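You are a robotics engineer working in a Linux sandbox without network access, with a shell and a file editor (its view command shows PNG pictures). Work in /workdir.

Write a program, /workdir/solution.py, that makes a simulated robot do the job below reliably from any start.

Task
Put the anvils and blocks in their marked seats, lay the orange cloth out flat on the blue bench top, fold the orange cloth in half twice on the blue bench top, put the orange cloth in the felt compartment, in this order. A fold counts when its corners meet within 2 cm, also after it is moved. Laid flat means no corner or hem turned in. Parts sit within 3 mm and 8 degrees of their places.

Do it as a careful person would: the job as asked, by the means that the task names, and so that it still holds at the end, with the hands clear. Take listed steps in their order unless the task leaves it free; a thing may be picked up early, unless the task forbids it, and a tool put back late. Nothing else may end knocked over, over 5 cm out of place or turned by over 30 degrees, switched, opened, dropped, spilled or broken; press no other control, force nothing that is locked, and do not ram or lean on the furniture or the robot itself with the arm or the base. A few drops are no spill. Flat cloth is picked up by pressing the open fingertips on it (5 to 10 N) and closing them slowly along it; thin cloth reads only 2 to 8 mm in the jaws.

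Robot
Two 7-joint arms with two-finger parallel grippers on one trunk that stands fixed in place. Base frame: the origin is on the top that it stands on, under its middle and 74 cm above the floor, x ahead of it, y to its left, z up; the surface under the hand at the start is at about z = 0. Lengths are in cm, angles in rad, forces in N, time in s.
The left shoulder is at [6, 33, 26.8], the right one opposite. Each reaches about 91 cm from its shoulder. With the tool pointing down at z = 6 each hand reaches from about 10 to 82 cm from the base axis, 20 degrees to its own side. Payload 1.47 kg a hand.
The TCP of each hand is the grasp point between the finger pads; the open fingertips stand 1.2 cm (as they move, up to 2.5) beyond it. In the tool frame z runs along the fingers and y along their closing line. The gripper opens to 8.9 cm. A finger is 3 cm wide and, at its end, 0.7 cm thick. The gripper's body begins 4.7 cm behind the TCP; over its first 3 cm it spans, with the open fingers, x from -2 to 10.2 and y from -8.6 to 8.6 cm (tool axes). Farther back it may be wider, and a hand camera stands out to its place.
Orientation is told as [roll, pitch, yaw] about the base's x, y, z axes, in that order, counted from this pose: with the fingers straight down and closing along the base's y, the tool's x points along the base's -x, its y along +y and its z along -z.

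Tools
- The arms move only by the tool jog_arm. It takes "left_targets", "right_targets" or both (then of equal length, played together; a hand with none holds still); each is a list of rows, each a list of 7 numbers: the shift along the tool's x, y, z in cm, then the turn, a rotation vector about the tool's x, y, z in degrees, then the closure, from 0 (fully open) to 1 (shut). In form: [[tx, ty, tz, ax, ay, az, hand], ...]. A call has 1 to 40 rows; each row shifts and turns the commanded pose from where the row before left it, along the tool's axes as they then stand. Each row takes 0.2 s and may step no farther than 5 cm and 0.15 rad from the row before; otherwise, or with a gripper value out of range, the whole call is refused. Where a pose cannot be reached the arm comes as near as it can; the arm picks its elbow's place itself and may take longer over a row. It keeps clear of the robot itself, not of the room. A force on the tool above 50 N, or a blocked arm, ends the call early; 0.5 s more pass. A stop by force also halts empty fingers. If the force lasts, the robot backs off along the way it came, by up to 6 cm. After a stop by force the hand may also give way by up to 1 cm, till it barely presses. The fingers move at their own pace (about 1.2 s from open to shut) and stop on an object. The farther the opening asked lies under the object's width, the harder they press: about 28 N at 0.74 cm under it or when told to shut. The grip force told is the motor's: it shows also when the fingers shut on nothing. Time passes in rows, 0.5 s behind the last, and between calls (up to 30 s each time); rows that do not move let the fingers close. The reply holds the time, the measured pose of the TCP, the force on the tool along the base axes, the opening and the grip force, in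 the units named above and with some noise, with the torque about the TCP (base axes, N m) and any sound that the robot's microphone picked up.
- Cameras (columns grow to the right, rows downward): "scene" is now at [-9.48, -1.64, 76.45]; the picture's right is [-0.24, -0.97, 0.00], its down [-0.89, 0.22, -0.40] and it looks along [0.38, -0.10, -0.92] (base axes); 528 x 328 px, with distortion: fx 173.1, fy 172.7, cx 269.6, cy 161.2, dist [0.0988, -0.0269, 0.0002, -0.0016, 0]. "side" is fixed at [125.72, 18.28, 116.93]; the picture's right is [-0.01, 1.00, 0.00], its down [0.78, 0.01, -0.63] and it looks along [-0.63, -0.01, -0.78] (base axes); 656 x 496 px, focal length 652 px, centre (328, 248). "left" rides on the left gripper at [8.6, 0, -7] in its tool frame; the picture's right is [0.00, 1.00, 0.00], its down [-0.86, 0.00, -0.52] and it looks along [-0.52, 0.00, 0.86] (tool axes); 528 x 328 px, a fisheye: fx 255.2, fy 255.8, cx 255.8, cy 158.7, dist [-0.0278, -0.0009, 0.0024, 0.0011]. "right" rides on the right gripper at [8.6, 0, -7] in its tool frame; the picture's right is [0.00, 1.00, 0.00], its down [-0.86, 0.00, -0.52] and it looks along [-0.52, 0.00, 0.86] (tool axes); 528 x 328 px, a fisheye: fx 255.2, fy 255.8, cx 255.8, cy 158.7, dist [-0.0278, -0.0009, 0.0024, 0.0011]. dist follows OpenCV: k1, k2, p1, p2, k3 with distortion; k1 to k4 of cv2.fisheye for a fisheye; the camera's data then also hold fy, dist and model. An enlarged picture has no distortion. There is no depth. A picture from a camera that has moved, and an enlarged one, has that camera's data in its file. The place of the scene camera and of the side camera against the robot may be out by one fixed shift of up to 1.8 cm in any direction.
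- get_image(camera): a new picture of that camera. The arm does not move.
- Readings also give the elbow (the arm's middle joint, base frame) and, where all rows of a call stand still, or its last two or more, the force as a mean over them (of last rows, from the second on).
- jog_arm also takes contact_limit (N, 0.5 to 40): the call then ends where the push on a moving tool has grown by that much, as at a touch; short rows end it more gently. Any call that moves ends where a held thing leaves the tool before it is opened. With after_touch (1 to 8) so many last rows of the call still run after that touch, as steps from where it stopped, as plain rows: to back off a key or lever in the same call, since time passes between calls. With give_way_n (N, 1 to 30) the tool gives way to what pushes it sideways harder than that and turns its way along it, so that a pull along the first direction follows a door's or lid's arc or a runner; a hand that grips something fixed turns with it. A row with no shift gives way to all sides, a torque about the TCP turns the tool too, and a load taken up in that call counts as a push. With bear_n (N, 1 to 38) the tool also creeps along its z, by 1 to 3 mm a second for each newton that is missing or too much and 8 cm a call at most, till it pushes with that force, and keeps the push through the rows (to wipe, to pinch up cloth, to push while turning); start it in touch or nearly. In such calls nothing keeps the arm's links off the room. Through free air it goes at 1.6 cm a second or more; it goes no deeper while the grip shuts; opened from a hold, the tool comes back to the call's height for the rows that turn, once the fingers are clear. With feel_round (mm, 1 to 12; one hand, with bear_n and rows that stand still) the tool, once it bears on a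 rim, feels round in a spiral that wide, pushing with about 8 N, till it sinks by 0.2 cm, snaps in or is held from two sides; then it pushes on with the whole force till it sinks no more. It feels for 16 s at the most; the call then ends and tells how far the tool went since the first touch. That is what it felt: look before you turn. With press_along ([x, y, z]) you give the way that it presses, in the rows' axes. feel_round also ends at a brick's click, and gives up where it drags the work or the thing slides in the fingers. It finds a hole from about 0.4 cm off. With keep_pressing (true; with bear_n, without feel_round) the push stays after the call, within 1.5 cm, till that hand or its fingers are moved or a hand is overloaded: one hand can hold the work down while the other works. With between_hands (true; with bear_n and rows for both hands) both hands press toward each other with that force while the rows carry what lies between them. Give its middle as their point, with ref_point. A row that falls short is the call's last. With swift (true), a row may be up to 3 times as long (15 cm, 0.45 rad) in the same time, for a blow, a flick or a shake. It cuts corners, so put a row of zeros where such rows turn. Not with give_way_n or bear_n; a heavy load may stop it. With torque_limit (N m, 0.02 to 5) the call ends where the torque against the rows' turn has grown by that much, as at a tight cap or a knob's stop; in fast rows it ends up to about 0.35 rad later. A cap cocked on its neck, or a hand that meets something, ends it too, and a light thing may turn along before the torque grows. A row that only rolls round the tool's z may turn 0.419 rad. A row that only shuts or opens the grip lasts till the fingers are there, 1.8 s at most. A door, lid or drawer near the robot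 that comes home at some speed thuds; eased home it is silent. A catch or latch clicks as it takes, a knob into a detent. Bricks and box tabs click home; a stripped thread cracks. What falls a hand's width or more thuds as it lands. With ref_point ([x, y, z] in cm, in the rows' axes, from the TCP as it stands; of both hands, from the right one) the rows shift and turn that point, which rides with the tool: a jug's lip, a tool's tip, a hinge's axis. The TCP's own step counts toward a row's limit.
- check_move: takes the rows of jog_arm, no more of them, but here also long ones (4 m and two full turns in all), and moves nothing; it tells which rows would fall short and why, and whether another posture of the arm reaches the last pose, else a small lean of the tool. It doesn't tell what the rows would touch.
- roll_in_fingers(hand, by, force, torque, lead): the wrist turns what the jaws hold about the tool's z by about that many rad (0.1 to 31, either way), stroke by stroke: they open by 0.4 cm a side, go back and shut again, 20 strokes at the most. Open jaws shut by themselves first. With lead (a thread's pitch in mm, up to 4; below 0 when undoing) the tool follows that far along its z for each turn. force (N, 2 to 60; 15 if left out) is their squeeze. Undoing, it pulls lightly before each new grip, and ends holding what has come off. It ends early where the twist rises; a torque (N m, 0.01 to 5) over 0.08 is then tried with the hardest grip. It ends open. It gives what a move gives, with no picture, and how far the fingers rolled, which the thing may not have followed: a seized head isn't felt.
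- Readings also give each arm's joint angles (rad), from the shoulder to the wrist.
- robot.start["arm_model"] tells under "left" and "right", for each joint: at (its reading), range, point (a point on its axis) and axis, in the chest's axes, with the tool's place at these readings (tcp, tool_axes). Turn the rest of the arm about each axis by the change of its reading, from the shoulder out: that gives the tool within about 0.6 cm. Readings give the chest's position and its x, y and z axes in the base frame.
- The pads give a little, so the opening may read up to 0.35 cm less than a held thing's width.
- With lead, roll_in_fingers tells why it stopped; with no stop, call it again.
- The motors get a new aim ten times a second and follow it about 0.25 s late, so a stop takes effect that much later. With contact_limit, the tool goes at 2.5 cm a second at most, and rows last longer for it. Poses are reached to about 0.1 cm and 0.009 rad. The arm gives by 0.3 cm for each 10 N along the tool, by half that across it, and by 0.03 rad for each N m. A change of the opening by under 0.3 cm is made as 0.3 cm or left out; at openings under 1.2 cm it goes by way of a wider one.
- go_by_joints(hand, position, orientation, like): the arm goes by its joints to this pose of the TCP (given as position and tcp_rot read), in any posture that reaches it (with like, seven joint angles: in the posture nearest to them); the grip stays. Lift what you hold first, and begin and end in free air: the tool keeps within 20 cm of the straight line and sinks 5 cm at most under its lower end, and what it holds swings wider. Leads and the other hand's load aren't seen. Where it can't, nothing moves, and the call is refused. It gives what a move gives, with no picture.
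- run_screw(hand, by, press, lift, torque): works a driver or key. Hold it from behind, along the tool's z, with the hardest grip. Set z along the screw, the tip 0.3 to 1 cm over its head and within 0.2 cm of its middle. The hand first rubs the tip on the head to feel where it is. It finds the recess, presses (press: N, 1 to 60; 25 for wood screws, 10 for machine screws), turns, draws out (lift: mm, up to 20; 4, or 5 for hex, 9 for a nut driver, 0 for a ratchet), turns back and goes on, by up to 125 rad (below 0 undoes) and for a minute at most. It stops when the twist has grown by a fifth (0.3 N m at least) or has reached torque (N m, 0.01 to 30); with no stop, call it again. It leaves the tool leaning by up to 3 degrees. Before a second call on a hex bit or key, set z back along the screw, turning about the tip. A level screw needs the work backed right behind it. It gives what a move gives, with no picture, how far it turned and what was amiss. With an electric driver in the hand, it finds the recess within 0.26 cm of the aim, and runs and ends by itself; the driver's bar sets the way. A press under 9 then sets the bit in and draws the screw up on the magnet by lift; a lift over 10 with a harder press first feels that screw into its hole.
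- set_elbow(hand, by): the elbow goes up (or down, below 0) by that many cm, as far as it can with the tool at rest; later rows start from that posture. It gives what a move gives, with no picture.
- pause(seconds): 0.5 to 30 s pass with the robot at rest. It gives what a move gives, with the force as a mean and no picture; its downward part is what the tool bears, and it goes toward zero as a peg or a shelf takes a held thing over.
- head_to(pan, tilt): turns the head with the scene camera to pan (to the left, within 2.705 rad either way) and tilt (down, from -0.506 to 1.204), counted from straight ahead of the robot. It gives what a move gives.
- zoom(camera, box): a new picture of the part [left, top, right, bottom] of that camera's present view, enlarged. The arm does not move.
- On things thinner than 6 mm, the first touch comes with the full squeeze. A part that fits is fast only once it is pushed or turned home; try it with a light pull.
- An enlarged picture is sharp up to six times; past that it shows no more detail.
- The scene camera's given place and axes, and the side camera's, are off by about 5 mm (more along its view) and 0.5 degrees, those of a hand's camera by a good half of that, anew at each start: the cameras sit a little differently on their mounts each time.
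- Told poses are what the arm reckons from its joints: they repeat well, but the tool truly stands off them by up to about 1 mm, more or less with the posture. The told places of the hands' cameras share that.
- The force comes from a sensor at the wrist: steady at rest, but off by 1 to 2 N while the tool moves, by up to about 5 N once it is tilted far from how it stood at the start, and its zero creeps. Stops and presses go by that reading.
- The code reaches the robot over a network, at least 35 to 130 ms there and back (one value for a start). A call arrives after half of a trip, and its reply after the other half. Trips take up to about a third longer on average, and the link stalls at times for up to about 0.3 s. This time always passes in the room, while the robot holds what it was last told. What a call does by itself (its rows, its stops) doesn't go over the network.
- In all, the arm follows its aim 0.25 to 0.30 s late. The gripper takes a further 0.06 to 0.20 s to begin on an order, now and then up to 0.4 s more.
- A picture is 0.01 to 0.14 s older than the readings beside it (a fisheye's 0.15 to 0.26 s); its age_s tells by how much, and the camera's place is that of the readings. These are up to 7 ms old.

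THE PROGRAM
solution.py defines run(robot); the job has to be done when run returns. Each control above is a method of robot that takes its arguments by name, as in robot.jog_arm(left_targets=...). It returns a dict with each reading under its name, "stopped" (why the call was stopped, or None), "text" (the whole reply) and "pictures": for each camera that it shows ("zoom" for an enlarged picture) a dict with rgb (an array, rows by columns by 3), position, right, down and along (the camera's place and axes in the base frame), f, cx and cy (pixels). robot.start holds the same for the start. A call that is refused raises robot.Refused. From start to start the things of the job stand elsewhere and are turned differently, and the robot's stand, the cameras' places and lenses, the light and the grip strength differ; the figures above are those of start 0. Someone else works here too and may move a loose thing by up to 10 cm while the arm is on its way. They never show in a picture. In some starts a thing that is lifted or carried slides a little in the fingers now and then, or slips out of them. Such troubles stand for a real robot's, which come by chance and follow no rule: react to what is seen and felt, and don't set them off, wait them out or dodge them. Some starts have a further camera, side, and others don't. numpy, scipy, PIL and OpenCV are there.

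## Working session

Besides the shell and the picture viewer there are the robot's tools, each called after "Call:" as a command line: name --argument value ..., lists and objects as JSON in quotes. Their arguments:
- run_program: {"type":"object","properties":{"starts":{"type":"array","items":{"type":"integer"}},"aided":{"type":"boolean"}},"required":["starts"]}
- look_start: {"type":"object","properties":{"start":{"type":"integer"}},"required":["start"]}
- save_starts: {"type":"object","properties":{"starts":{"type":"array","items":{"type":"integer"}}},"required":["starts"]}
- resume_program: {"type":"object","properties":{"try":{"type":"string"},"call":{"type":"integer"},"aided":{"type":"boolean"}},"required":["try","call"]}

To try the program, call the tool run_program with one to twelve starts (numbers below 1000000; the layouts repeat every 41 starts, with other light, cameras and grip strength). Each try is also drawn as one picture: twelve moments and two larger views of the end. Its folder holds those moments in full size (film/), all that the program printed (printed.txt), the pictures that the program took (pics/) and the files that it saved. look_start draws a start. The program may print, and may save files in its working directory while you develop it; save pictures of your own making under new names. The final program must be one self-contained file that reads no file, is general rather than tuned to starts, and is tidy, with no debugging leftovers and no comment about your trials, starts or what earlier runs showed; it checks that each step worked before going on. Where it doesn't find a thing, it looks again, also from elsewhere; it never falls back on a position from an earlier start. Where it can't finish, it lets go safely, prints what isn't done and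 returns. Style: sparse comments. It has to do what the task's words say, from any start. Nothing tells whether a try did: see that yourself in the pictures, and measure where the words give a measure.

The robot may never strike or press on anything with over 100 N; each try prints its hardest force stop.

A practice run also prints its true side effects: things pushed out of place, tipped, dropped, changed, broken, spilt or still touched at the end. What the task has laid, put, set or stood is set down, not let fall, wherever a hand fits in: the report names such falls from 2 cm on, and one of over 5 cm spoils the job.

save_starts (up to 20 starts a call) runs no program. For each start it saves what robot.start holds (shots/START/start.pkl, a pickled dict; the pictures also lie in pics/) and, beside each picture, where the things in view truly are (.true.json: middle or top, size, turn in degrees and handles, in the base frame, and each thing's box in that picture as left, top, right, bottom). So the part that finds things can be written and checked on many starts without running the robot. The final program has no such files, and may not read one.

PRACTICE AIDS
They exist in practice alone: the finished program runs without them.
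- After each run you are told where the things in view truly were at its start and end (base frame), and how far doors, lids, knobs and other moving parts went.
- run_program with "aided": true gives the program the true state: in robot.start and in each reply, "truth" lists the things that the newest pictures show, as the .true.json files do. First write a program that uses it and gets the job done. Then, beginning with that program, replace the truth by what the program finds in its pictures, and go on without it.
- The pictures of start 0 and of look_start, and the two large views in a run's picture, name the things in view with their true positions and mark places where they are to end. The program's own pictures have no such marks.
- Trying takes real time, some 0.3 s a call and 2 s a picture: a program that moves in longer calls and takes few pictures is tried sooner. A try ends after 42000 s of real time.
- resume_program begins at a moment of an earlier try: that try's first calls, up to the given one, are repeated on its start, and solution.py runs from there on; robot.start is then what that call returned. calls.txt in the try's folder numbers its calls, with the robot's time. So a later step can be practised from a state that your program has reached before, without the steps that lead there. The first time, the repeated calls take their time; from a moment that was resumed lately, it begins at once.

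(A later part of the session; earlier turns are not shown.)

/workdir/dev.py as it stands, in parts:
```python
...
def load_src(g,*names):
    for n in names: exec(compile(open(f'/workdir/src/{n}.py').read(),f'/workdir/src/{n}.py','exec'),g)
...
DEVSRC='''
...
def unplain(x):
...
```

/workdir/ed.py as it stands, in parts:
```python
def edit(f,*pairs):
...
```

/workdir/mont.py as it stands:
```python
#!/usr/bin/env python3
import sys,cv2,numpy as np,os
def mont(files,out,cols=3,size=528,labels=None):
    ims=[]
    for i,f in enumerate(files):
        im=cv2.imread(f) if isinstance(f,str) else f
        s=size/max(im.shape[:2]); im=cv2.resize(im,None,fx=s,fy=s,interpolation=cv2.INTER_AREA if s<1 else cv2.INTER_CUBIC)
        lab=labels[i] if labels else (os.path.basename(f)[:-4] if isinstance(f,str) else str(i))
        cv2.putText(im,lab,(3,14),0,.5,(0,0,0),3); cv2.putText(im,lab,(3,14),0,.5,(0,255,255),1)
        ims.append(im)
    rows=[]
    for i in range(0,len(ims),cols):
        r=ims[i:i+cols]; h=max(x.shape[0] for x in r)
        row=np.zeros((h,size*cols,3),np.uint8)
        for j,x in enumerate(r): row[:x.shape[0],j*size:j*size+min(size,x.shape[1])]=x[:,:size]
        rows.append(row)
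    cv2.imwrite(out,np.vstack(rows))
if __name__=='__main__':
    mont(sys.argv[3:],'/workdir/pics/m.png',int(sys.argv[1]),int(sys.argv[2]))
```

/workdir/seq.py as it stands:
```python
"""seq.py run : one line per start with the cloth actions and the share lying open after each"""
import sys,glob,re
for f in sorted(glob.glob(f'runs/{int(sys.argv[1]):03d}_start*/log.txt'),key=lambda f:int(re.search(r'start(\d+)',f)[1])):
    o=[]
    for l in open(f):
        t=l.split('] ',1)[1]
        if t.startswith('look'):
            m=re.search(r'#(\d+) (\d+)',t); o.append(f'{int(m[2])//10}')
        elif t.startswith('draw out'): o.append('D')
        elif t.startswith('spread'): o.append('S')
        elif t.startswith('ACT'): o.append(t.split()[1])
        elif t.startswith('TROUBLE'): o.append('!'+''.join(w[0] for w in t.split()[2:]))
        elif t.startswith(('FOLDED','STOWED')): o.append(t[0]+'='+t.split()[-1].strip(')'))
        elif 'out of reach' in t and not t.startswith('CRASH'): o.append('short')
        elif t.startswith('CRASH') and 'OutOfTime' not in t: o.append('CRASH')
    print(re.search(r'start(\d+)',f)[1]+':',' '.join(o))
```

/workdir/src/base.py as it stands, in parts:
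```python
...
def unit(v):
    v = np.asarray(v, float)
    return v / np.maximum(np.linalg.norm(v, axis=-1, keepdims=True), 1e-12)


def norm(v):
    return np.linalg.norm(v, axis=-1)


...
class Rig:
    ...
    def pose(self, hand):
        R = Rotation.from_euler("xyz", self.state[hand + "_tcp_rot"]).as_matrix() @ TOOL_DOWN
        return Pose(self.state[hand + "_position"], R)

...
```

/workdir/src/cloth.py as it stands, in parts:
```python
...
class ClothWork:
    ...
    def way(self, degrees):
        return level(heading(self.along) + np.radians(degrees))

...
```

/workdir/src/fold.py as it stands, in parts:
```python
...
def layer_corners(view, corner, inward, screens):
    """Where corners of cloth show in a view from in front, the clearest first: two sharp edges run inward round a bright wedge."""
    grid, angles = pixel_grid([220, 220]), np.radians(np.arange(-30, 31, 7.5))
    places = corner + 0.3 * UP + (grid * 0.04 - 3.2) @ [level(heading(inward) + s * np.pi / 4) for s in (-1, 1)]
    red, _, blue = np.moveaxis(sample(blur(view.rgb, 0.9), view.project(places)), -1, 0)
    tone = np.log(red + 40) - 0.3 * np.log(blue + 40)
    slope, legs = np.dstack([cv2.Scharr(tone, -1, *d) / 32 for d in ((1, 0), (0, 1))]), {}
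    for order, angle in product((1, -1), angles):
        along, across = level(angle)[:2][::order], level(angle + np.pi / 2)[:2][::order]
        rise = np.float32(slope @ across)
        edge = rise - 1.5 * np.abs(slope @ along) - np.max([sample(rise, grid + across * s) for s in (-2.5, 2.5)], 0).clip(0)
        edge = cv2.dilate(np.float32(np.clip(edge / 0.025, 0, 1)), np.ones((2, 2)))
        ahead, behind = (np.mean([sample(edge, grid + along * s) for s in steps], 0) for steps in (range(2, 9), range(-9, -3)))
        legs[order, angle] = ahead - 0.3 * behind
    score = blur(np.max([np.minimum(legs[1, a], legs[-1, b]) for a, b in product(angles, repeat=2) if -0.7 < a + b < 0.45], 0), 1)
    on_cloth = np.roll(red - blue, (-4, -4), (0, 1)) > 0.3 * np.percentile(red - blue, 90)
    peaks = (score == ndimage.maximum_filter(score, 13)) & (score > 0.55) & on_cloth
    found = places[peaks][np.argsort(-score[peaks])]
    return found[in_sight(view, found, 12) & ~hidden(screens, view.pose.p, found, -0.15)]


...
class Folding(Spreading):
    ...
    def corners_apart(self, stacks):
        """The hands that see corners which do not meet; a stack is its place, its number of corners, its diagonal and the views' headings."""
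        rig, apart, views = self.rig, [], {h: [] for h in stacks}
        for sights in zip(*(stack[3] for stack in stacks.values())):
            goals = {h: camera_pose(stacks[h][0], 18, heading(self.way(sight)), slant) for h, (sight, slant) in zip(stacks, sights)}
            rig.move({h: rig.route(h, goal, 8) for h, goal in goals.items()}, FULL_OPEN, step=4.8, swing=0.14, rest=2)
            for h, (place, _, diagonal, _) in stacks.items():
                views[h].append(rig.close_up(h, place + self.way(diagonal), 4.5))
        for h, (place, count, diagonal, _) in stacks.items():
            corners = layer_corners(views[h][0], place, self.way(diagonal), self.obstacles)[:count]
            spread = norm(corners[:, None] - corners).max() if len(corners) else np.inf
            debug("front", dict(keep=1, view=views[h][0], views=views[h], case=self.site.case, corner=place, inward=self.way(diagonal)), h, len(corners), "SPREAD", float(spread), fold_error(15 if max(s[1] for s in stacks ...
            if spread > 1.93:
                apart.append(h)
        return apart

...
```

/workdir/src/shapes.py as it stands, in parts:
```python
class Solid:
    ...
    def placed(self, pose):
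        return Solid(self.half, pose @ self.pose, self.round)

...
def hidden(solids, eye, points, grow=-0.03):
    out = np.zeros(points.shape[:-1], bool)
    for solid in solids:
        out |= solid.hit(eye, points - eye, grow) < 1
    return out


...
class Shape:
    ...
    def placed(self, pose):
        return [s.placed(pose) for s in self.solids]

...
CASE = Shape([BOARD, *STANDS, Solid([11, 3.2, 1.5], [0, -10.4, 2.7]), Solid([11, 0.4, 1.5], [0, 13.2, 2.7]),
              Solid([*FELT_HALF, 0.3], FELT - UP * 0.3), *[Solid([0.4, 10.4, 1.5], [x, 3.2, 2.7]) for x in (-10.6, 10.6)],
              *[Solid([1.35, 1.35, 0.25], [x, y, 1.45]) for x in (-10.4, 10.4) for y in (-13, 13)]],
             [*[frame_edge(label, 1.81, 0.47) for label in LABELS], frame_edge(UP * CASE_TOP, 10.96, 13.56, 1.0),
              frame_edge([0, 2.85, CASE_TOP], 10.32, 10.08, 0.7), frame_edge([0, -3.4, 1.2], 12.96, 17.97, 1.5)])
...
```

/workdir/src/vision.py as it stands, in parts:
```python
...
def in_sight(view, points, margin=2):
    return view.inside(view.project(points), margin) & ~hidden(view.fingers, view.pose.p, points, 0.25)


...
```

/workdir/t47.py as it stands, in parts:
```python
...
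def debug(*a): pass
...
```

```bash
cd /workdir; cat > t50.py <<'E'
from dev import *
load_src(globals(),"base","shapes","vision")
R=[r for r in pickle.load(open('det.pkl','rb')) if r['run']==60]
def spread(points,eye,at):
    if not len(points): return 9
    rays=unit(points-eye)*norm(at-eye); return norm(rays[:,None]-rays).max()
G={}
for r in R: G.setdefault((r['run'],r['s'],r['n']),[]).append(r)
for key,g in sorted(G.items(),key=lambda kg:norm(kg[1][0]['T'][:,None]-kg[1][0]['T']).max()):
    T=g[0]['T']; out=[];cnt=[];app=[]
    for r in g:
        ok=(r['strength']>.55)&((r['found']-r['corner'])@r['inward']>-3)
        C=r['found'][ok][:4]; out.append(spread(C,r['eye'],r['corner'])); cnt.append(len(C)); app.append(spread(T,r['eye'],r['corner']))
    print(key[1:],g[0]['stage'],'%.2f'%norm(T[:,None]-T).max(),np.round(app,1),np.round(out,1),cnt)
E
python t50.py; sed -n 1,410p src/cloth.py
```

```text
(594, 81) f2 0.89 [0.9 0.8 0.8 0.9] [0.8 0.9 0.8 0.9] [3, 3, 3, 3]
(637, 48) st 0.93 [0.9 0.9 0.9 0.9] [1.  0.9 1.  1. ] [4, 4, 3, 4]
(637, 38) f2 1.00 [0.9 0.7 0.6 0.9] [0.3 0.4 0.4 0.4] [2, 2, 2, 2]
(678, 64) f2 1.14 [0.9 0.9 1.  1. ] [1.  1.1 0.9 0.9] [2, 2, 2, 2]
(546, 48) st 1.24 [1.2 1.1 1.2 1.2] [1.2 1.1 1.1 1.2] [3, 2, 3, 2]
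(621, 35) f2 1.27 [1.3 1.1 1.  1.2] [1.4 1.2 1.  1.2] [3, 3, 3, 2]
(580, 38) f2 1.33 [1.  1.1 1.3 1.2] [0.9 1.1 1.3 1.2] [2, 2, 2, 2]
(539, 46) f2 1.37 [1.3 1.3 1.2 0.9] [0.7 0.7 1.2 0.8] [2, 2, 3, 3]
(546, 38) f2 1.39 [1.4 1.3 1.1 1.3] [1.5 1.3 1.1 1.4] [3, 3, 2, 3]
(594, 91) st 1.43 [1.4 1.3 1.4 1.4] [1.3 1.2 1.4 1.4] [4, 4, 4, 4]
(580, 48) st 1.44 [1.4 1.4 1.4 1.2] [1.4 1.4 1.3 1.2] [4, 4, 4, 4]
(553, 50) f2 1.54 [1.5 1.3 1.2 1.5] [1.5 1.  1.  1.5] [4, 2, 3, 3]
(621, 48) st 1.59 [1.4 1.5 1.6 1.3] [1.4 1.5 1.6 0.6] [4, 3, 4, 2]
(628, 48) st 1.65 [1.6 1.6 1.6 1.4] [1.3 1.6 1.3 1.3] [3, 4, 3, 3]
(628, 38) f2 1.66 [1.6 1.6 1.5 1.6] [1.3 1.2 1.2 1.7] [3, 2, 2, 3]
(594, 38) f2 1.77 [1.7 1.7 1.6 1.8] [1.7 1.8 1.7 1.9] [4, 4, 4, 4]
(594, 48) st 1.81 [1.7 1.7 1.8 1.7] [1.6 1.7 1.7 1.6] [4, 3, 4, 4]
(539, 57) st 1.91 [1.9 1.9 1.8 1.9] [1.3 1.5 0.8 1.9] [3, 3, 2, 4]
(539, 56) st 2.12 [2.1 2.1 2.  2.1] [1.3 0.7 0.8 2.1] [3, 2, 2, 4]
(553, 61) st 2.40 [2.3 2.4 2.4 2.3] [1.9 1.8 1.8 2. ] [4, 3, 3, 4]
(553, 60) st 2.52 [2.4 2.5 2.5 2.4] [1.8 1.8 1.8 2. ] [4, 2, 2, 3]
(596, 53) f2 3.07 [3.  3.  2.7 3. ] [3.1 3.  2.8 3.1] [4, 4, 3, 4]
(596, 54) f2 3.10 [3.  3.  2.8 3.1] [3.  3.  2.8 3.1] [4, 4, 2, 3]


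CLOTH_SIDE, LAYER = 31.2, 0.11
GAPE, FINGER_IN, ON_HEM = 4.1, 1.7, 1.1
PATIENCE = 1500


def cloth_mask(view, site):
    """The cloth's pixels; against the wood of the case only its full colour tells it apart."""
    tones, pixels = colours(view.rgb), pixel_grid(view.size)[::2, ::2]
    ground = view.on_level(pixels, 0)
    felt = np.all([np.abs(site.case.inv()(view.on_level(pixels, z)) - FELT)[..., :2] < FELT_HALF - 0.3 for z in (FELT[2], CASE_TOP)], (0, 3))
    wood, near = (mask.repeat(2, 0).repeat(2, 1) for mask in
                  (hidden(CASE.placed(site.case), view.pose.p, ground, 0.8) & ~felt, site.bench.depth(ground) > -60))
    plain = is_orange(view.rgb) & near & ~wood
    hue, saturation, value = np.median(tones[:, plain], 1) if plain.sum() > 3000 else (27, 0.72, 0.9)
    full = (np.abs(tones[0] - hue) < 5) & (tones[1] > 0.86 * saturation) & (tones[2] > 0.6 * value) & near
    return ndimage.binary_opening(plain | ndimage.binary_opening(full, np.ones((7, 7))), iterations=2)


class Outline:
    """The cloth's outline on the bench, anticlockwise in even steps; its marks are where it bends."""

    STEP = 0.25

    def __init__(self, view, pixels, z):
        points = view.on_level(pixels, z) * [1, 1, 0]
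        if cv2.contourArea(np.float32(points[:, :2]), True) < 0:
            points = points[::-1]
        points = ndimage.gaussian_filter1d(points, 1.5, 0, mode="wrap")
        way = np.cumsum(norm(points - np.roll(points, 1, 0)))
        steps = np.arange(0, way[-1], self.STEP)
        self.points = np.array([np.interp(steps, way, c, period=way[-1]) for c in points.T]).T
        self.view, self.z = view, z
        self.share, self.middle = area(self.points) / CLOTH_SIDE ** 2, (self.points.min(0) + self.points.max(0)) / 2
        ahead, behind = np.roll(self.points, -8, 0) - self.points, self.points - np.roll(self.points, 8, 0)
        bend = wrap(heading(ahead.T) - heading(behind.T))
        self.marks = np.flatnonzero((bend == ndimage.maximum_filter1d(bend, 21, mode="wrap")) & (bend > 0.3))
        self.corners = max(combinations(self.marks, 4), key=lambda four: area(self.at(four)), default=(0, 1, 2, 3))
        self.sides = list(zip(self.corners, np.roll(self.corners, -1)))

    def at(self, marks):
        return self.points[np.asarray(marks) % len(self.points)]

    def depth(self, point):
        return cv2.pointPolygonTest(np.float32(self.points[:, :2]), (float(point[0]), float(point[1])), True)

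    def edges(self, mark, near=3, far=20):
        """The directions in which the outline leaves a mark, ahead and behind."""
        return unit(self.at([mark + far, mark - far]) - self.at([mark + near, mark - near]))

    def angle(self, mark, near=3, far=20):
        ahead, behind = self.edges(mark, near, far)
        return (heading(behind) - heading(ahead)) % (2 * np.pi)

    def shading(self, mark):
        """How unevenly the cloth is lit just inside a mark."""
        patch = self.at(mark) + (pixel_grid([30, 30]) * 0.1 + 0.6) @ self.edges(mark, 1, 14) + UP * self.z
        tone = np.log(blur(sample(self.view.rgb, self.view.project(patch)).mean(-1), 1.5) + 5)
        return np.hypot(*np.gradient(tone, 0.1)).mean()

    def neatness(self, mark):
        """The log odds that a mark is one of the cloth's own corners, lying flat."""
        bluntness = max(self.angle(mark, 0, 5) - 1.85, 0)
        return 1.8 - 3.8 * bluntness - 2 * abs(self.angle(mark, 2, 12) - np.pi / 2) - 4 * self.shading(mark)

    def length(self, first, last):
        return norm(self.at(last) - self.at(first))

    def facing(self, first, last):
        return unit(np.cross(self.at(last) - self.at(first), UP))

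    def stretch(self, first, last):
        return self.at(first + np.arange((last - first) % len(self.points) + 1))

    def waviness(self, first, last):
        return np.abs((self.stretch(first, last) - self.at(first)) @ self.facing(first, last)).max()

    def is_rectangle(self, long, short, tolerance):
        lengths = sorted(self.length(*side) for side in self.sides)
        return (np.abs(np.subtract(lengths, [short, short, long, long])).max() < tolerance
                and max(self.waviness(*side) for side in self.sides) < tolerance)

    def faulty_corners(self, bluntest):
        """Those corners of the best fitting square that the cloth does not fill, each with its diagonal and what is cut off."""
        yaw = np.angle(sum(np.exp(4j * heading(self.facing(*side))) for side in self.sides)) / 4
        ways, points, faults = np.array([level(yaw + k * np.pi / 2) for k in range(4)]), self.points - self.middle, []
        for pair in zip(ways, np.roll(ways, 1, 0)):
            corner, diagonal = np.percentile(points @ np.transpose(pair), 86, 0) @ pair, unit(sum(pair))
            mark = (points @ diagonal).argmax()
            cut = (corner - points[mark]) @ diagonal
            if cut > 1.4 or self.angle(mark, 0, 8) > bluntest:
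                faults.append((self.middle + corner, diagonal, cut))
        return faults

    def is_flat(self, bluntest):
        return self.share > 0.95 and self.is_rectangle(CLOTH_SIDE - 0.4, CLOTH_SIDE - 0.4, 1.4) and not self.faulty_corners(bluntest)


def upright_reach(height):
    return np.sqrt(62.5 ** 2 - height ** 2) + 7.4


def lean_to_reach(shoulder, tips, stretch=0.0):
    """How far, and which way, the fingers must lean outward to get to a place."""
    out = at_height(tips - shoulder, 0)
    return unit(out) * max(norm(out) - upright_reach(tips[2]) - stretch, 0) / 26


def hands_apart(tools, shoulders):
    balls, radii = np.array([[0, 0, -11], [0, 0, -22], [8, 0, -10]]), np.array([5.5, 5.0, 2.9])
    gaps = norm(tools["left"](balls)[:, None] - tools["right"](balls)) - radii - radii[:, None]
    forearms = [norm((np.linspace(tools[h].p, shoulders[h], 30) - tools[OTHER[h]](balls[1]))[:, :2]).min() for h in HANDS]
    return gaps.min() > 0.5 and min(forearms) > 10.5


def glide(waypoints, pace=3.4):
    """Stations along the waypoints, smoothed over the time of one swing of the hanging cloth."""
    way = np.r_[0, np.cumsum(norm(np.diff(waypoints, axis=0) * [1, 1, 1, 28, 3]) + 1e-6)]
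    steps = np.clip(np.arange(-2, way[-1] // pace + 5) * way[-1] / (way[-1] // pace + 1), 0, way[-1])
    return np.array([np.convolve(np.interp(steps, way, c), np.ones(4) / 4, "valid") for c in np.transpose(waypoints)]).T


class Hold:
    """One pinch, or two side by side, that move as one.

    A pinch is given by its mouth, where the inner finger stands, and the way from there to the outer finger.
    A station is the mouths' middle, the heading of that way, and how much each hand is still turned to its own.
    """

    def __init__(self, rig, pinches, cameras, gape, sweep=1):
        self.rig, self.hands, self.gape, self.sweep = rig, list(pinches), gape, sweep
        self.depth, self.pinching = gape + ON_HEM, self.hands
        middle, outward = np.mean(list(pinches.values()), 0)
        half = pinches[self.hands[0]][0] - middle
        line = half if len(pinches) == 2 else np.cross(UP, outward)
        self.side = np.sign(np.cross(outward, line)[2])
        self.span, self.ground = 2 * norm(half), middle[2]
        self.station = np.array([*middle, heading(line) - self.side * np.pi / 2, 1])
        self.yaws = {h: -camera * self.side * np.pi / 2 for h, camera in zip(pinches, cameras)}
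        self.skews = {h: wrap(heading(way) - self.station[3]) for h, (_, way) in pinches.items()}
        self.rise, self.descent, self.idle, self.neat, self.trusts = [], [], {}, False, {}
        self.cant, self.dip = 0.0, 0.0

    def widen(self, by):
        self.gape, self.depth = self.gape + by, self.depth + by
        self.station[:3] -= by * level(self.station[3])

    def at(self, point, z, outward=None):
        spin = 0 if outward is None else wrap(heading(outward) - self.station[3])
        return np.array([*at_height(point, z), self.station[3] + spin, 0])

    def mouth(self, hand, station):
        return station[:3] + level(station[3] + self.side * np.pi / 2) * SIDE[hand] * self.span / 2

    def tools(self, station):
        tools = {}
        for h in self.hands:
            tips, yaw = self.mouth(h, station), station[3] + station[4] * self.skews[h] + self.yaws[h]
            tools[h] = tips_at(tips, tool_axes(yaw, lean_to_reach(self.rig.shoulder[h], tips)))
        return tools

    def jaws(self, hand, width):
        """The tool at the present station with both fingertips down, the outer one lower by dip; for reach it may only lean sideways."""
        facing = self.station[3] + self.station[4] * self.skews[hand]
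        mouth, outward, sideways = self.mouth(hand, self.station), level(facing), level(facing + np.pi / 2)
        need = max((lean_to_reach(self.rig.shoulder[hand], mouth + outward * by, 0.7) for by in (0, self.sweep * self.gape / 2)), key=norm)
        roll = np.clip(need @ need / (need @ sideways + 1e-9), -0.6, 0.6)
        tips = mouth + outward * self.sweep * width / 2 + UP * 1.4 * abs(roll)
        cant = self.cant - min(self.dip / (width + 0.7), 0.2)
        return tips_at(tips, tool_axes(facing + self.yaws[hand], sideways * roll + outward * cant), width)

    def hang(self, top):
        shares = [[0, 0, 0.1, 0, 0], [0.1, 0.1, 0.35, 0.1, 0.3], [0.75, 0.75, 1, 0.9, 1], [1] * 5]
        self.rise = list(self.station + (top - self.station) * shares)
        return self

    def lay(self, end, forward, drop, travel):
        """Plan to hang the cloth up, drop long, and to draw it out over travel to the end."""
        steep = min(drop - 6, travel - 11)
        self.descent = [self.at(end - forward * left, z, forward) for left, z in ((steep + 4, steep + 3), (3, 3), (0, 2.5))]
        return self.hang(self.at(end - forward * travel, drop + 4.5, forward))

    def feasible(self, obstacles):
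        rig, stations = self.rig, glide([self.station, *self.rise, *self.descent], 6)
        path = [{h: self.jaws(h, self.gape) for h in self.hands}] + [self.tools(s) for s in stations]
        for h, tool in path[0].items():
            twists = np.unwrap([rig.wrist_turn(h, tools[h]) for tools in path])
            leans = [norm(tool_lean(tools[h].R)) for tools in path]
            nearest = min(norm((tools[h].p - rig.shoulder[h])[:2]) for tools in path)
            if np.abs(twists).max() > (2.8 if self.span > 16 else 3.45 if self.span else 2.97) or leans[0] > 0.36 or max(leans) > 0.7 or nearest < 25.5:
                debug("no", h, np.abs(twists).max(), leans[0], max(leans), nearest)
                return False
            if gap(obstacles, tool(gripper_points(self.gape)) + UP * 0.8) < 0.5:
                debug("no", h, "gap")
                return False
        return len(self.hands) == 1 or all(hands_apart(tools, rig.shoulder) for tools in path)


class ClothWork:
    """Looking at the cloth, pinching it, carrying it and setting it down."""

    def __init__(self, site):
        self.site, self.rig = site, site.rig
        self.along, self.across = site.case.R[:, 0], site.case.R[:, 1]
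        self.obstacles = CASE.placed(site.case) + ROBOT_FEET
        shoulder = site.case.inv()(self.rig.shoulder["right"])
        self.middle = site.case([max(shoulder[0] + 55.5, 17) + CLOTH_SIDE / 2, shoulder[1] + 7, 0])
        self.last_seen, self.missed = self.place(6, -5), []
        self.brink = self.find_brink(self.look_from_above(self.place(0, -20), 20), -5)
        debug("brink", self.brink, site.case.inv()(self.middle))

    def place(self, along, across):
        return self.middle + along * self.along + across * self.across

    def way(self, degrees):
        return level(heading(self.along) + np.radians(degrees))

    def look_from_above(self, middle, radius):
        rig, height = self.rig, min(1.6 * radius + 6, 45)
        out = at_height(middle + (0.3 * height - 6.5) * self.across - rig.shoulder["left"], 0)
        over = at_height(rig.shoulder["left"] + unit(out) * np.clip(norm(out), 22, upright_reach(height)), height)
        aside = self.site.case([-8 if norm(middle - self.site.case.p) < 16 else 4, -19, 21])
        goals = {"left": Pose(over, tool_axes(heading(-self.across))), "right": Pose(aside, tool_axes(heading(self.way(225))))}
        if not rig.move({h: rig.route(h, goal, 10) for h, goal in goals.items()}, FULL_OPEN, step=4.8, swing=0.14, rest=2):
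            for hand in HANDS[::-1]:
                rig.travel(hand, goals[hand])
        for hand, swivel in zip(HANDS, (1.5, 0.4)):
            if abs(rig.state[hand + "_joint angles"][2]) > swivel:
                rig.repose(hand, goals[hand])
        return rig.close_up("left", at_height(middle, 0), radius)

    def find_brink(self, view, spot):
        """How far across the bench its free edge lies: at the first marked change of colour, going outward."""
        offsets = np.arange(-17, -40, -0.05)
        strip = self.place(spot + np.arange(-7, 12, 0.5)[:, None], offsets[:, None, None])
        pixels = view.project(strip)
        clear = view.inside(pixels) & (sample(blur(cloth_mask(view, self.site), 2), pixels) < 0.01)
        clear &= ~hidden(view.fingers, view.pose.p, strip, 0.4)
        tones = np.log(sample(blur(view.rgb, 1), pixels) + 10)
        steps = np.where(clear[4:] & clear[:-4], norm(tones[4:] - tones[:-4]), 0)
        steps = np.percentile(ndimage.gaussian_filter1d(steps, 3, 0), 60, 1)
        marked = (steps == ndimage.maximum_filter1d(steps, 21)) & (steps > np.clip(0.3 * steps.max(), 0.035, 0.055))
        if not marked.any():
            raise Trouble("the bench's edge was not found")
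        debug("steps", steps[marked].round(3), np.median(steps))
        return offsets[marked.argmax() + 2]

    def look(self, radius=25, z=0.2, wary=False):
        """The cloth's whole outline, looked for first where it was left."""
        spots, partial = [self.last_seen, self.place(12, -8), self.site.case(FELT), self.place(5, 18), self.place(28, 5)], None
        for attempt in range(10):
            if not spots:
                break
            view = self.look_from_above(spots.pop(0), radius)
            snagged = [h for h in HANDS if wary and self.cloth_at_fingers(h) > (0.25 if attempt < 2 else 0.07)]
            if snagged:
                self.shed(snagged[0])
                spots.insert(0, self.last_seen)
                continue
            found = blobs(cloth_mask(view, self.site))
            outline = found and Outline(view, found[0], z)
            if outline and outline.share > 0.04:
                debug("look", dict(keep=1, view=view, outline=outline.points, case=self.site.case, z=z), outline.share * 973.44, np.array([(outline.length(*s), outline.waviness(*s), outline.angle(s[0], 0, 8)) for s in outline.sides]).T.round(1).tolist(), cloth_truth(self))
                self.last_seen, partial = outline.middle, outline
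                if in_sight(view, outline.points + UP * z, 4).mean() > 0.995:
                    return outline
                spots.insert(0, outline.middle)
            radius = 29
        if wary and partial:
            return partial
        raise Trouble("the cloth was not found")

    def misses(self, place, within):
        return sum(norm((place - mouth)[:2]) < within for mouth in self.missed)

    def first_feasible(self, holds):
        for hold in holds:
            if max(self.misses(hold.mouth(h, hold.station), 1.2) for h in hold.hands) < 2 and hold.feasible(self.obstacles):
                return hold

    def touch_down(self, hold, width, routes):
        """Follow the routes down until the fingertips just bear."""
        rig = self.rig
        hold.idle = {h: rig.force(h)[2] for h in routes}
        if not rig.move(routes, width, step=4.8, swing=0.14, rest=2):
            raise Trouble("the fingers did not get down to the bench")
        for _ in range(3):
            light = [h for h in routes if rig.force(h)[2] - hold.idle[h] < 1]
            if light:
                rig.stroke({h: [UP * -0.18] * 3 for h in light}, [width] * 3)
        debug("down", {h: (rig.force(h), np.array(rig.state[h + "_wrist_torque"]) @ rig.pose(h).R) for h in routes}, list(hold.idle.values()))

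    def press_on(self, hold, width, run_up=0.0):
        """Set the fingertips on the cloth; gliding in over a run-up lays a curled edge down outward."""
        slope = (3, 1), (1.6, 1), (0.9, 0.95), (0.6, 0.7), (0.45, 0.35), (0.3, 0.05), (-0.06, 0)
        ways = {h: [hold.jaws(h, width).shifted(UP * z - share * run_up * level(hold.station[3])) for z, share in slope] for h in hold.pinching}
        self.touch_down(hold, width, {h: self.rig.route(h, way[0], 11) + way[1:] for h, way in ways.items()})

    def pat(self, hand, spot, outward, run_up):
        """Press a raised corner flat with the shut fingers."""
        rig = self.rig
        holds = [Hold(rig, {hand: (spot, outward)}, [camera], 0) for camera in (1, -1)]
        hold = self.first_feasible(sorted(holds, key=lambda h: abs(rig.wrist_turn(hand, h.jaws(hand, 0)) - rig.last_joint(hand))))
        if hold:
            debug("ACT", "i", self.site.case.inv()(spot))
            self.press_on(hold, 0, run_up)
            self.knead(hold, [0] * 10, 5, [0] * 7 + [0.6, 2, 5])

    def knead(self, hold, widths, force, lifts=None):
        """Work the jaws under a steady push while each inner fingertip keeps its place, but for the lifts."""
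        rig, rows = self.rig, {}
        for h in hold.pinching:
            start = hold.jaws(h, rig.opening[h]).shifted(UP * 0.05 * (force + hold.idle[h] - rig.force(h)[2]))
            poses = [hold.jaws(h, width).shifted(UP * lift) for width, lift in zip(widths, lifts or [0] * len(widths))]
            rows[h], rig.opening[h] = rig.rows(start, poses, widths), widths[-1]
        rig.jog(rows)

    def pinch(self, hold, thickest=2.0):
        """Press the open fingertips on the cloth and close them along it, so that it rises between them in a ridge.

        A ridge that stands across the jaws is let out and made again, of another size.
        """
        rig, hands, missed = self.rig, hold.pinching, self.missed
        mouths = {h: hold.mouth(h, hold.station) for h in hands}
        self.missed = missed + list(mouths.values())
        for wider in (0.6, -1.0, None):
            self.press_on(hold, hold.gape, 1.3 * hold.neat)
            self.knead(hold, np.r_[np.linspace(hold.gape, 0, int(2 * hold.gape) + 1), 0, 0], 9)
            debug("closed", hold.gape, [(rig.width(h), float(rig.force(h)[2])) for h in hands])
            if max(map(rig.width, hands)) < thickest or not wider:
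                break
            self.unpinch(hold, hold.gape)
            hold.widen(wider)
        rig.stroke(dict.fromkeys(hands, np.outer([0.4, 1.0, 1.7], UP)), [0] * 3)
        hold.station[2] += 1.2
        debug("pinched", [rig.width(h) for h in hands], [round(float(norm(tool_lean(rig.pose(h).R))), 2) for h in hands])
        empty = [mouths[h] for h in hands if rig.width(h) < 1.1 * LAYER]
        self.missed = empty and missed + empty
        if empty:
            self.land(hold, 0)
            self.unpinch(hold, hold.gape)
            raise Trouble("the fingers did not catch the cloth")

    def unpinch(self, hold, width):
        """Open under a push, which draws the pinched ridge flat again."""
        self.knead(hold, np.r_[0, np.linspace(1.2, width, 6), [width] * 5], 8, [0] * 9 + [0.6, 2, 4])

    def holds(self, hand):
        return self.rig.opening[hand] == 0 and self.rig.width(hand) > 0.6 * LAYER

    def follow(self, hold, stations, **options):
        path = [hold.tools(s) for s in stations]
        arrived = self.rig.move({h: [tools[h] for tools in path] for h in hold.hands}, step=4.9, swing=0.145, **options)
        hold.station = stations[-1 if arrived else np.argmin([norm(tools["left"].p - self.rig.pose("left").p) for tools in path])]
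        return arrived

    def carry(self, hold, waypoints, pace=3.4, **options):
        if not self.follow(hold, glide([hold.station, *waypoints], pace), **options) or not all(map(self.holds, hold.hands)):
            debug("lost", hold.station, [self.rig.width(h) for h in hold.hands])
            self.put_down(hold)
            raise Trouble("the cloth did not stay in the fingers")
        debug("peek", self, hold.station[:3], [self.rig.width(h) for h in hold.hands])

    def put_down(self, hold):
        """Lower what is still held onto the free part of the bench."""
        if any(map(self.holds, hold.hands)):
            spot, height = hold.station[:3], hold.station[2]
            if height > 13 or any(gap(self.obstacles, tool(gripper_points(6))) < 1 for tool in hold.tools(hold.at(spot, 1.5)).values()):
                spot = self.place(0, 10)
            self.follow(hold, glide([hold.station, hold.at(spot, min(height, 12)), hold.at(spot, 1.5)]))
        self.last_seen = hold.station[:3]

    def land(self, hold, back=0.6):
        """Set the pinches down a little backward, so that the edge before them lies outward, and harder on the inner fingers."""
        hold.cant = 0.008
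        way = UP * (hold.station[2] - hold.ground) + back * level(hold.station[3])
        hold.station = hold.station - np.r_[way, 0, 0]
        self.touch_down(hold, 0, {h: [hold.jaws(h, 0).shifted(way * s - UP * 0.03) for s in (0.75, 0.45, 0.2, 0)] for h in hold.pinching})

    def cloth_at_fingers(self, hand):
        """How much cloth shows just below a finger of the raised, open hand."""
        view, tool = self.rig.picture(hand), self.rig.pose(hand)
        below = view.project(tool([[0, side * FULL_OPEN / 2, 4] for side in (1, -1)]))
        mask = cloth_mask(view, self.site)
        share = max(mask[norm(pixel_grid(view.size) - pixel) < 22].mean() for pixel in below)
        debug("snag", hand, share)
        return share

    def shed(self, hand):
        """Free an open hand of the cloth that clings to it: draw the cloth out, pin it with the other hand and lift."""
        debug("ACT", "shed")
        rig, other, forward = self.rig, OTHER[hand], SIDE[hand] * self.across
        low = {h: Pose(self.place(-3, 2.5 + 6.2 * SIDE[h]) + 3.8 * UP, tool_axes(heading(-SIDE[h] * self.across))) for h in HANDS}
        rig.park(other)
        rig.move({hand: rig.route(hand, low[hand].shifted(22 * (UP - forward)), 32) + [low[hand]]}, 3, step=3)
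        rig.travel(other, low[other].shifted(UP), 4)
        rig.move({other: low[other].shifted(-2 * UP)}, step=0.5, contact_limit=12)
        debug("peek", self, low[hand].p, rig.force(other))
        rig.move({hand: low[hand].shifted(16 * UP + 6 * forward)}, step=1.5)
        debug("peek", self, low[hand].p, rig.force(other))
        rig.move({other: low[other].shifted(8 * UP)})
        self.last_seen = self.place(-3, 2.5)

    def let_go(self):
        """Open the shut hands and draw them back; one that is pitched over rises as its lower finger comes down."""
        widths, back = np.array([1.5, 3, 4.5, 6, 6, 6, 6, 6]), np.array([0, 0, 0, 0, 0, 0, 1, 3])
        axes = {h: self.rig.pose(h).R for h in HANDS if self.rig.opening[h] == 0}
        if axes:
            self.rig.stroke({h: np.outer(widths * (0.02 + abs(R[2, 1]) / 2), UP) - np.outer(back, R[:, 2]) for h, R in axes.items()}, list(widths))
```

```bash
cd /workdir; cat src/spread.py; python seq.py 60
```

```text
class Spreading(ClothWork):
    """Opens the cloth out by hanging it up and drawing it out on the bench, again and again."""

    def __init__(self, site):
        super().__init__(site)
        self.trail, self.held, self.steps_done = None, [], 0
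        self.deadline = self.rig.state["time"] + PATIENCE

    def trust(self, outline, mark):
        """How likely a mark is at one of the cloth's own corners; the one that hung lowest always is."""
        odds = outline.neatness(mark) - 0.5
        if self.trail is not None:
            odds += 2.5 * np.exp(((outline.at(mark) - outline.points) @ self.trail).min() / 4)
        former = [0.75 * trust for place, trust in self.held if mark == min(outline.marks, key=lambda m: norm(outline.at(m) - place))]
        return max([1 / (1 + np.exp(-odds))] + former)

    def was_held(self, outline, marks):
        return len(self.held) == 2 and all(norm(outline.at(marks) - place).min() < 7 for place, _ in self.held)

    def single_holds(self, outline, marks):
        """Pinches for the left hand: at those of the marks that look most like corners, else anywhere on the cloth."""
        spots = []
        for trust, mark in sorted(((self.trust(outline, m), m) for m in marks), reverse=True):
            inward = unit(outline.edges(mark).sum(0))
            spots.append((trust, outline.at(mark) + inward * 5.8, -inward))
        inner = [p for p in Plan(outline.middle, 15, 2.5).points.reshape(-1, 3) if outline.depth(p) > 2]
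        for point in sorted(inner, key=outline.depth, reverse=True):
            spots += [(0, at_height(point, z), way) for z in (0, FELT[2]) for way in (self.along, self.across)]
        for (trust, mouth, outward), camera in product(spots, (1, -1)):
            if outline.depth(mouth) > 1:
                hold = Hold(self.rig, {"left": (mouth, outward)}, [camera], GAPE)
                hold.trusts = {"left": trust}
                debug("note", hold, "D", trust, self.site.case.inv()(mouth))
                yield hold.lay(self.place(15, 16), self.way(48), 36, 43)

    def corner_pinch(self, outline, mark, leaving, chord, sense, depth):
        """The pinch next to a mark on the edge that leaves it."""
        along = level(heading(chord) + np.clip(wrap(heading(leaving) - heading(chord)), -0.6, 0.6))
        inward, depth = np.cross(UP, along) * sense, depth + 1.2 * min(self.misses(outline.at(mark), 9), 3)
        for shift in np.arange(FINGER_IN - 0.2, 7, 0.5):
            mouth = outline.at(mark) + along * shift + inward * depth
            if outline.depth(mouth) > 0.4:
                break
        return mouth, -inward

    def edge_holds(self, outline, first, last, gape):
        """The ways to take the outline's stretch between two marks by its ends."""
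        chord = outline.at(last) - outline.at(first)
        pinches = [self.corner_pinch(outline, first, outline.edges(first)[0], chord, 1, gape + ON_HEM),
                   self.corner_pinch(outline, last, outline.edges(last)[1], -chord, -1, gape + ON_HEM)]
        for order, cameras in product((1, -1), ((1, 1), (-1, 1), (1, -1))):
            hold = Hold(self.rig, dict(zip(HANDS, pinches[::order])), cameras, gape)
            hold.trusts = {h: self.trust(outline, mark) for h, mark in zip(HANDS, (first, last)[::order])}
            yield hold

    def over_brink(self, hold, outward, drop, end):
        """Plan to hang the cloth beside the bench and to draw it up over the edge, which wipes its lower hem straight."""
        hold.descent = [hold.at(self.place(0, self.brink + by), z, outward) for by, z in ((-5, drop), (-5, drop - 8), (4, 0.7 * drop - 5))] + end
        return hold.hang(hold.at(self.place(0, self.brink - 2), drop + 4, outward))

    def on_bench(self, hold):
        forward, overhang = -hold.side * self.across, max(hold.span + 2 * FINGER_IN - CLOTH_SIDE, 0)
        drop = np.hypot(CLOTH_SIDE - hold.depth, CLOTH_SIDE - hold.span)
        return hold.lay(self.place(overhang / 2, 1) + 14 * forward, forward, drop, 35)

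    def rough_holds(self, outline, gape):
        """Two-handed holds on a cloth that is still doubled, those first that are most likely on one hem."""
        trust, edges = {m: self.trust(outline, m) for m in outline.marks}, []
        for a, b in product(outline.marks, repeat=2):
            length, way = outline.length(a, b), len(outline.stretch(a, b)) * outline.STEP
            if 17 < length < CLOTH_SIDE + 2 and way < min(1.5 * length, CLOTH_SIDE + 9) and max(trust[a], trust[b]) > 0.4:
                whole = np.exp(-((CLOTH_SIDE - length) / 7) ** 2 - outline.waviness(a, b) / 3)
                if not self.was_held(outline, (a, b)):
                    edges.append((trust[a] + trust[b] + max(trust[a], trust[b]) + 1.2 * whole, a, b))
        for merit, a, b in sorted(edges, reverse=True):
            if merit > max(edges)[0] - 0.9:
                for hold in self.edge_holds(outline, a, b, gape):
                    hold.neat = min(outline.neatness(a), outline.neatness(b)) > 0.3 and outline.length(a, b) > CLOTH_SIDE - 2.5
                    edge = hold.neat and hold.side < 0
                    debug("note", hold, "R" + "-+"[int(hold.side < 0)] + "e" * int(edge), merit, hold.trusts, self.site.case.inv()(outline.at([a, b]))[:, :2].ravel(), hold.span, max(edges)[0])
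                    yield self.ironed(hold) if edge else self.on_bench(hold)

    def ironed(self, hold):
        outward = -hold.side * self.across
        return self.over_brink(hold, outward, CLOTH_SIDE - hold.depth, [hold.at(self.place(0, v), z, outward) for v, z in ((5, 4), (12, 2.5))])

    def hem_holds(self, outline, tries):
        """Holds on a hem of a cloth that lies nearly open. Taking the hem next to the case turns it a quarter round each time."""
        options = []
        for side in outline.sides:
            neatness = min(outline.neatness(side[0]), outline.neatness(side[1]), 1)
            merit = neatness - 0.6 * max(abs(outline.length(*side) - CLOTH_SIDE) - 1.4, 0) - 0.8 * outline.facing(*side) @ self.along
            for hold in self.edge_holds(outline, *side, GAPE):
                hold.neat = True
                options.append((max(merit, -1) + 0.01 * merit - (0.3 * hold.side + 0.9 * self.was_held(outline, side)) * tries, hold))
        for merit, hold in sorted(options, key=lambda option: -option[0]):
            if hold.side < 0:
                debug("note", hold, "He", merit, np.degrees(hold.station[3] - heading(self.along)), hold.span)
                yield self.ironed(hold)
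            debug("note", hold, "H" + "-+"[int(hold.side < 0)], merit, np.degrees(hold.station[3] - heading(self.along)), hold.span)
            yield self.on_bench(hold)

    def tighten(self, hold):
        """Draw the hands apart until the cloth is taut between them or a whole hem long."""
        rig, full = self.rig, CLOTH_SIDE - 2 * FINGER_IN
        if len(hold.pinching) == 2 and hold.span < full - 0.6:
            hold.span = full
            taut = not self.follow(hold, [hold.station], contact_limit=3.5)
            tips = [rig.pose(h)([0, 0, tip_reach(0)]) for h in HANDS]
            hold.span = norm(tips[0] - tips[1]) - 0.5 * taut
            debug("tightened", taut, hold.span, {h: (rig.force(h), rig.width(h)) for h in HANDS})

    def lay_out(self, hold):
        debug("ACT", *hold.note)
        self.pinch(hold)
        self.trail, self.held = None, []
        single = max(self.rig.width(h) for h in hold.hands) < 2.5 * LAYER
        self.carry(hold, hold.rise[:-1])
        self.tighten(hold)
        self.carry(hold, hold.rise[-1:] + hold.descent)
        if hold.neat or single and len(hold.hands) == 2:
            self.land(hold)
            self.unpinch(hold, hold.gape + 1)
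        else:
            self.follow(hold, glide([hold.station, hold.at(hold.station[:3] - 0.6 * level(hold.station[3]), 1.3)]))
            self.let_go()
        self.trail = unit(at_height(hold.rise[-1] - hold.station, 0))
        self.held = [(hold.mouth(h, hold.station) - 3 * self.trail, trust) for h, trust in hold.trusts.items()]
        self.last_seen = hold.station[:3] + (12 if len(hold.hands) == 1 else 9) * self.trail

    def spread(self, usable):
        """Lay the cloth out until it is flat and usable gives a hold on it.

        Layers that keep clinging together are parted by narrower pinches, then by one far from the edges.
        """
        doubled, opened, stuck, smoothed = 0, 0, 0, False
        while self.rig.state["time"] < self.deadline:
            outline, bluntest = self.look(wary=True), np.pi if smoothed else 2.1
            hold = outline.is_flat(bluntest) and usable(outline)
            if hold:
                return hold
            faults = outline.faulty_corners(bluntest)
            smoothed = outline.share > 0.92 and 0 < len(faults) < 3 and max(cut for *_, cut in faults) < 3.5 and not smoothed
            if not smoothed:
                stuck = stuck % 6 + 1 if outline.share < 0.52 else 0
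                if outline.share > 0.76:
                    opened += 1
                    hold = opened <= 6 and self.first_feasible(self.hem_holds(outline, opened))
                elif (outline.share > 0.3 or self.held) and stuck < 6:
                    doubled += 1
                    hold = doubled <= 5 and self.first_feasible(self.rough_holds(outline, 4.0 if stuck < 4 else 3.2))
                if not hold:
                    doubled, opened, hold = 0, 0, self.first_feasible(self.single_holds(outline, outline.marks if stuck < 6 else []))
                if not hold:
                    raise Trouble("the cloth is out of reach")
            try:
                if hold:
                    self.lay_out(hold)
                else:
                    for corner, outward, cut in faults:
                        self.pat("left", corner - 1.2 * outward, outward, np.clip(2 * cut + 0.5, 3, 6))
            except (Trouble, self.rig.robot.Refused) as trouble:
                self.recover(trouble)
        raise Trouble("the cloth would not lie as it should")

    def recover(self, trouble):
        print(f"{trouble}; trying again")
        debug("TROUBLE", str(trouble))
        self.let_go()
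539: 21 D 32 R+ 76 H- 93 i 95 He 92 i 95 H- 95 i 96 f1 49 F=0.81 f2 49 F=0.77 i 24 F=1.37 st 24 F=1.52 i 23 F=1.91 S=1.91 DONE 25 D 55 R+ 52 R- 82 He 91 i 92 He
546: 22 D 26 D 55 R+ 92 He 96 f1 49 F=0.88 f2 49 F=0.91 i 25 F=1.39 st 25 F=1.35 25 F=1.24 S=1.24 DONE 26 D 21 R- 37 R+ 48 R- 91 He 85 He 76 He
553: 25 D 36 R- 47 R+ 68 D !fdnctc 68 D !fdnctc 68 D 57 R- 81 He 74 H- 94 i 94 f1 49 F=0.71 f2 49 F=0.67 i 23 F=1.54 st 23 F=1.67 i !ccdnm 26 D 45 R- 53 R+ 86 He
580: 21 D 28 R+ 88 H- 92 He 94 f1 49 F=0.42 f2 49 F=0.37 i 24 F=1.33 st 25 F=1.28 24 F=1.44 S=1.44 DONE 26 D 24 R- 28 R+ 32 R- 46 R+ 90 i 90 He 95 f1
587: 22 D 38 R- 28 R+ 63 D 35 R+ 51 R- 67 R+e 84 He 69 D 46 R- 69 D 51 R+ 69 R+ 68 R+ 62 R- 84 He 89 He
594: 25 D 49 R- 90 He 96 H- 96 f1 49 F=1.17 f2 50 F=1.21 i 24 F=1.77 st 24 F=1.85 25 F=1.81 S=1.81 DONE 27 D 59 R- 96 f1 49 F=0.59 f2 49 F=0.65 i 25 F=0.89 st 25 F=1.22 25 F=1.43 S=1.43 DONE 26 D
596: 22 D 31 D 38 R+ 78 H- 91 i 91 He 86 He 86 He 96 i 97 He 95 i 96 f1 48 F=0.54 f2 49 F=0.64 i i !ccdnm 23 D 26 D 43 R+ 91 He
621: 21 D 34 R+ 86 He 95 f1 49 F=0.24 f2 49 F=0.22 i 23 F=1.27 st 24 F=1.16 24 F=1.3 25 F=1.59 S=1.59 DONE 27 D 48 R+ 51 R- 81 He 94 f1 48 F=0.7 f2 49 F=0.73
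628: 22 D 25 D 60 R+e 84 H- 95 f1 49 F=0.65 f2 49 F=0.59 i 24 F=1.66 st 24 F=1.71 24 F=1.65 S=1.65 DONE 25 D 28 R- 22 D 36 R+ !cdnsitf 28 D 45 D
635: 25 D 37 R+ 42 R+ 38 R+ 42 D 32 D 21 D 35 R- 58 R+ 86 He 84 He 76 He 84 He 84 He 91 He 97 f1 48 F=0.72 f2 49 F=0.64
637: 22 D 42 R- 56 R+e 87 H- 94 f1 48 F=0.44 f2 49 F=0.37 i 24 F=1.0 st 24 F=0.92 24 F=0.93 S=0.93 DONE 26 D 38 R+ 41 R- 77 He 90 i 91 He 96 f1 49 F=1.21 f2 49 F=1.24
678: 22 D 38 R+ 32 D 30 R- 38 D 37 D 48 R- 67 R+ 85 He 93 93 H- 90 i 94 He 88 He 94 f1 47 F=0.68 f2 48 F=0.79 i 25 F=1.14 st
```

```bash
cd /workdir; cat > a.txt <<'E'
from ed import edit
edit('src/fold.py',
("""    return found[in_sight(view, found, 12) & ~hidden(screens, view.pose.p, found, -0.15)]
""","""    return found[in_sight(view, found, 12) & ~hidden(screens, view.pose.p, found, 0) & ((found - corner) @ inward > -3)]


def corner_spread(views, place, count, inward, screens):
    \"\"\"How far apart stacked corners lie. Their heights are unknown, so only what shows across a line of sight is counted.\"\"\"
    spreads = []
    for view in views:
        seen = unit(layer_corners(view, place, inward, screens)[:count] - view.pose.p) * norm(place - view.pose.p)
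        if len(seen):
            spreads.append(norm(seen[:, None] - seen).max())
    debug("spreads", np.array(spreads))
    return max(spreads, default=np.inf)
"""),
(("            corners = layer_corners(views[h][0]","            debug(\"front\""),"""            spread = corner_spread(views[h], place, count, self.way(diagonal), self.obstacles)
"""),
("h, len(corners), \"SPREAD\"","h, \"SPREAD\""),
("if spread > 1.93:","if spread > 1.87:"),
)
E
cat ed.py; python a.txt; grep -n "corner_spread" -A3 src/fold.py | head -40
```

```text
def edit(f,*pairs):
    s=open(f).read()
    for old,new in pairs:
        if isinstance(old,tuple):
            a=s.index(old[0]); old=s[a:s.index(old[1],a)] if old[1] else s[a:]
        assert s.count(old)==1,(old,s.count(old))
        s=s.replace(old,new)
    open(f,'w').write(s)
31:def corner_spread(views, place, count, inward, screens):
32-    """How far apart stacked corners lie. Their heights are unknown, so only what shows across a line of sight is counted."""
33-    spreads = []
34-    for view in views:
--
161:            spread = corner_spread(views[h], place, count, self.way(diagonal), self.obstacles)
162-            debug("front", dict(keep=1, view=views[h][0], views=views[h], case=self.site.case, corner=place, inward=self.way(diagonal)), h, "SPREAD", float(spread), fold_error(15 if max(s[1] for s in stacks.values()) > 2 else 31), cloth_truth(self))
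163-            if spread > 1.87:
164-                apart.append(h)
```

```bash
cd /workdir; cat > t51.py <<'E'
import os; os.environ['OMP_NUM_THREADS']=os.environ['OPENBLAS_NUM_THREADS']='1'
from dev import *
load_src(globals(),"base","shapes","vision","survey","cloth",'spread','fold'); exec(DEVSRC)
cv2.setNumThreads(1)
last=[0]
def debug(*a): last[0]=a[1]
lo=int(sys.argv[1])
F=[o for o in pickle.load(open('fronts.pkl','rb')) if o['run']>=lo and (o['stage']=='f1' or o['run']>=60)]
def one(o):
    d=unplain(pickle.load(open(o['file'],'rb')))
    T=o['T'][norm(o['T']-d['corner'])<10]
    t=time.time()
    e=corner_spread(d.get('views',[d['view']]),d['corner'],2 if o['stage']=='f1' else 4,d['inward'],CASE.placed(d['case']))
    return o['stage'],round(norm(T[:,None]-T).max(),2),round(e,2),o['run'],o['s'],o['n'],last[0].round(1),round(time.time()-t,1)
import time
from multiprocessing import Pool
with Pool(2) as p: R=p.map(one,F)
for r in sorted(R,key=lambda r:r[:2]):
    if r[0]!='f1' or r[1]>1.5 or r[2]>1.5: print(*r)
print(len(R))
E
python t51.py 48
```

```text
f1 0.14 3.32 48 341 33 [3.3] 0.1
f1 1.7 4.08 48 341 34 [4.1] 0.1
f1 1.74 1.82 49 473 73 [1.8] 0.1
f1 1.8 1.78 49 514 24 [1.8] 0.1
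f1 1.81 4.47 48 334 39 [4.5] 0.1
f1 2.07 2.05 48 341 20 [2.] 0.1
f1 2.09 2.1 48 341 22 [2.1] 0.1
f1 2.1 2.08 49 416 13 [2.1] 0.1
f1 2.21 1.39 49 471 35 [1.4] 0.1
f1 2.29 1.32 49 471 33 [1.3] 0.1
f1 2.3 2.29 49 416 15 [2.3] 0.1
f1 3.41 3.26 48 375 13 [3.3] 0.1
f1 3.56 3.3 48 375 15 [3.3] 0.1
f1 3.91 2.19 48 391 61 [2.2] 0.1
f1 4.28 0.0 49 464 37 [0.] 0.1
f1 4.33 0.0 49 464 35 [0.] 0.1
f1 4.39 2.44 48 391 59 [2.4] 0.1
f2 0.89 0.89 60 594 81 [0.8 0.9 0.8 0.9] 0.6
f2 1.0 0.4 60 637 38 [0.3 0.4 0.4 0.4] 0.5
f2 1.14 1.06 60 678 64 [1.  1.1 0.9 0.9] 0.6
f2 1.27 1.37 60 621 35 [1.4 1.2 1.  1.2] 0.5
f2 1.33 1.27 60 580 38 [0.9 1.1 1.3 1.2] 0.5
f2 1.37 1.18 60 539 46 [0.7 0.7 1.2 0.8] 0.5
f2 1.39 1.46 60 546 38 [1.5 1.3 1.1 1.4] 0.5
f2 1.54 1.49 60 553 50 [1.5 1.  1.  1.5] 0.5
f2 1.66 1.67 60 628 38 [1.3 1.2 1.2 1.7] 0.5
f2 1.77 1.86 60 594 38 [1.7 1.8 1.7 1.9] 0.5
f2 3.07 3.07 60 596 53 [3.1 3.  2.8 3.1] 0.5
f2 3.1 3.07 60 596 54 [3.  3.  2.8 3.1] 0.6
st 0.93 1.01 60 637 48 [1.  0.9 1.  1. ] 0.5
st 1.24 1.21 60 546 48 [1.2 1.1 1.1 1.2] 0.6
st 1.43 1.43 60 594 91 [1.3 1.2 1.4 1.4] 0.5
st 1.44 1.38 60 580 48 [1.4 1.4 1.3 1.2] 0.5
st 1.59 1.6 60 621 48 [1.4 1.5 1.6 0.6] 0.5
st 1.65 1.65 60 628 48 [1.3 1.6 1.3 1.3] 0.6
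st 1.81 1.71 60 594 48 [1.6 1.7 1.7 1.6] 0.5
st 1.91 1.89 60 539 57 [1.3 1.5 0.8 1.9] 0.5
st 2.12 2.09 60 539 56 [1.3 0.7 0.8 2.1] 0.5
st 2.4 2.04 60 553 61 [1.9 1.8 1.8 2. ] 0.6
st 2.52 2.02 60 553 60 [1.8 1.8 1.8 2. ] 0.6
151
```

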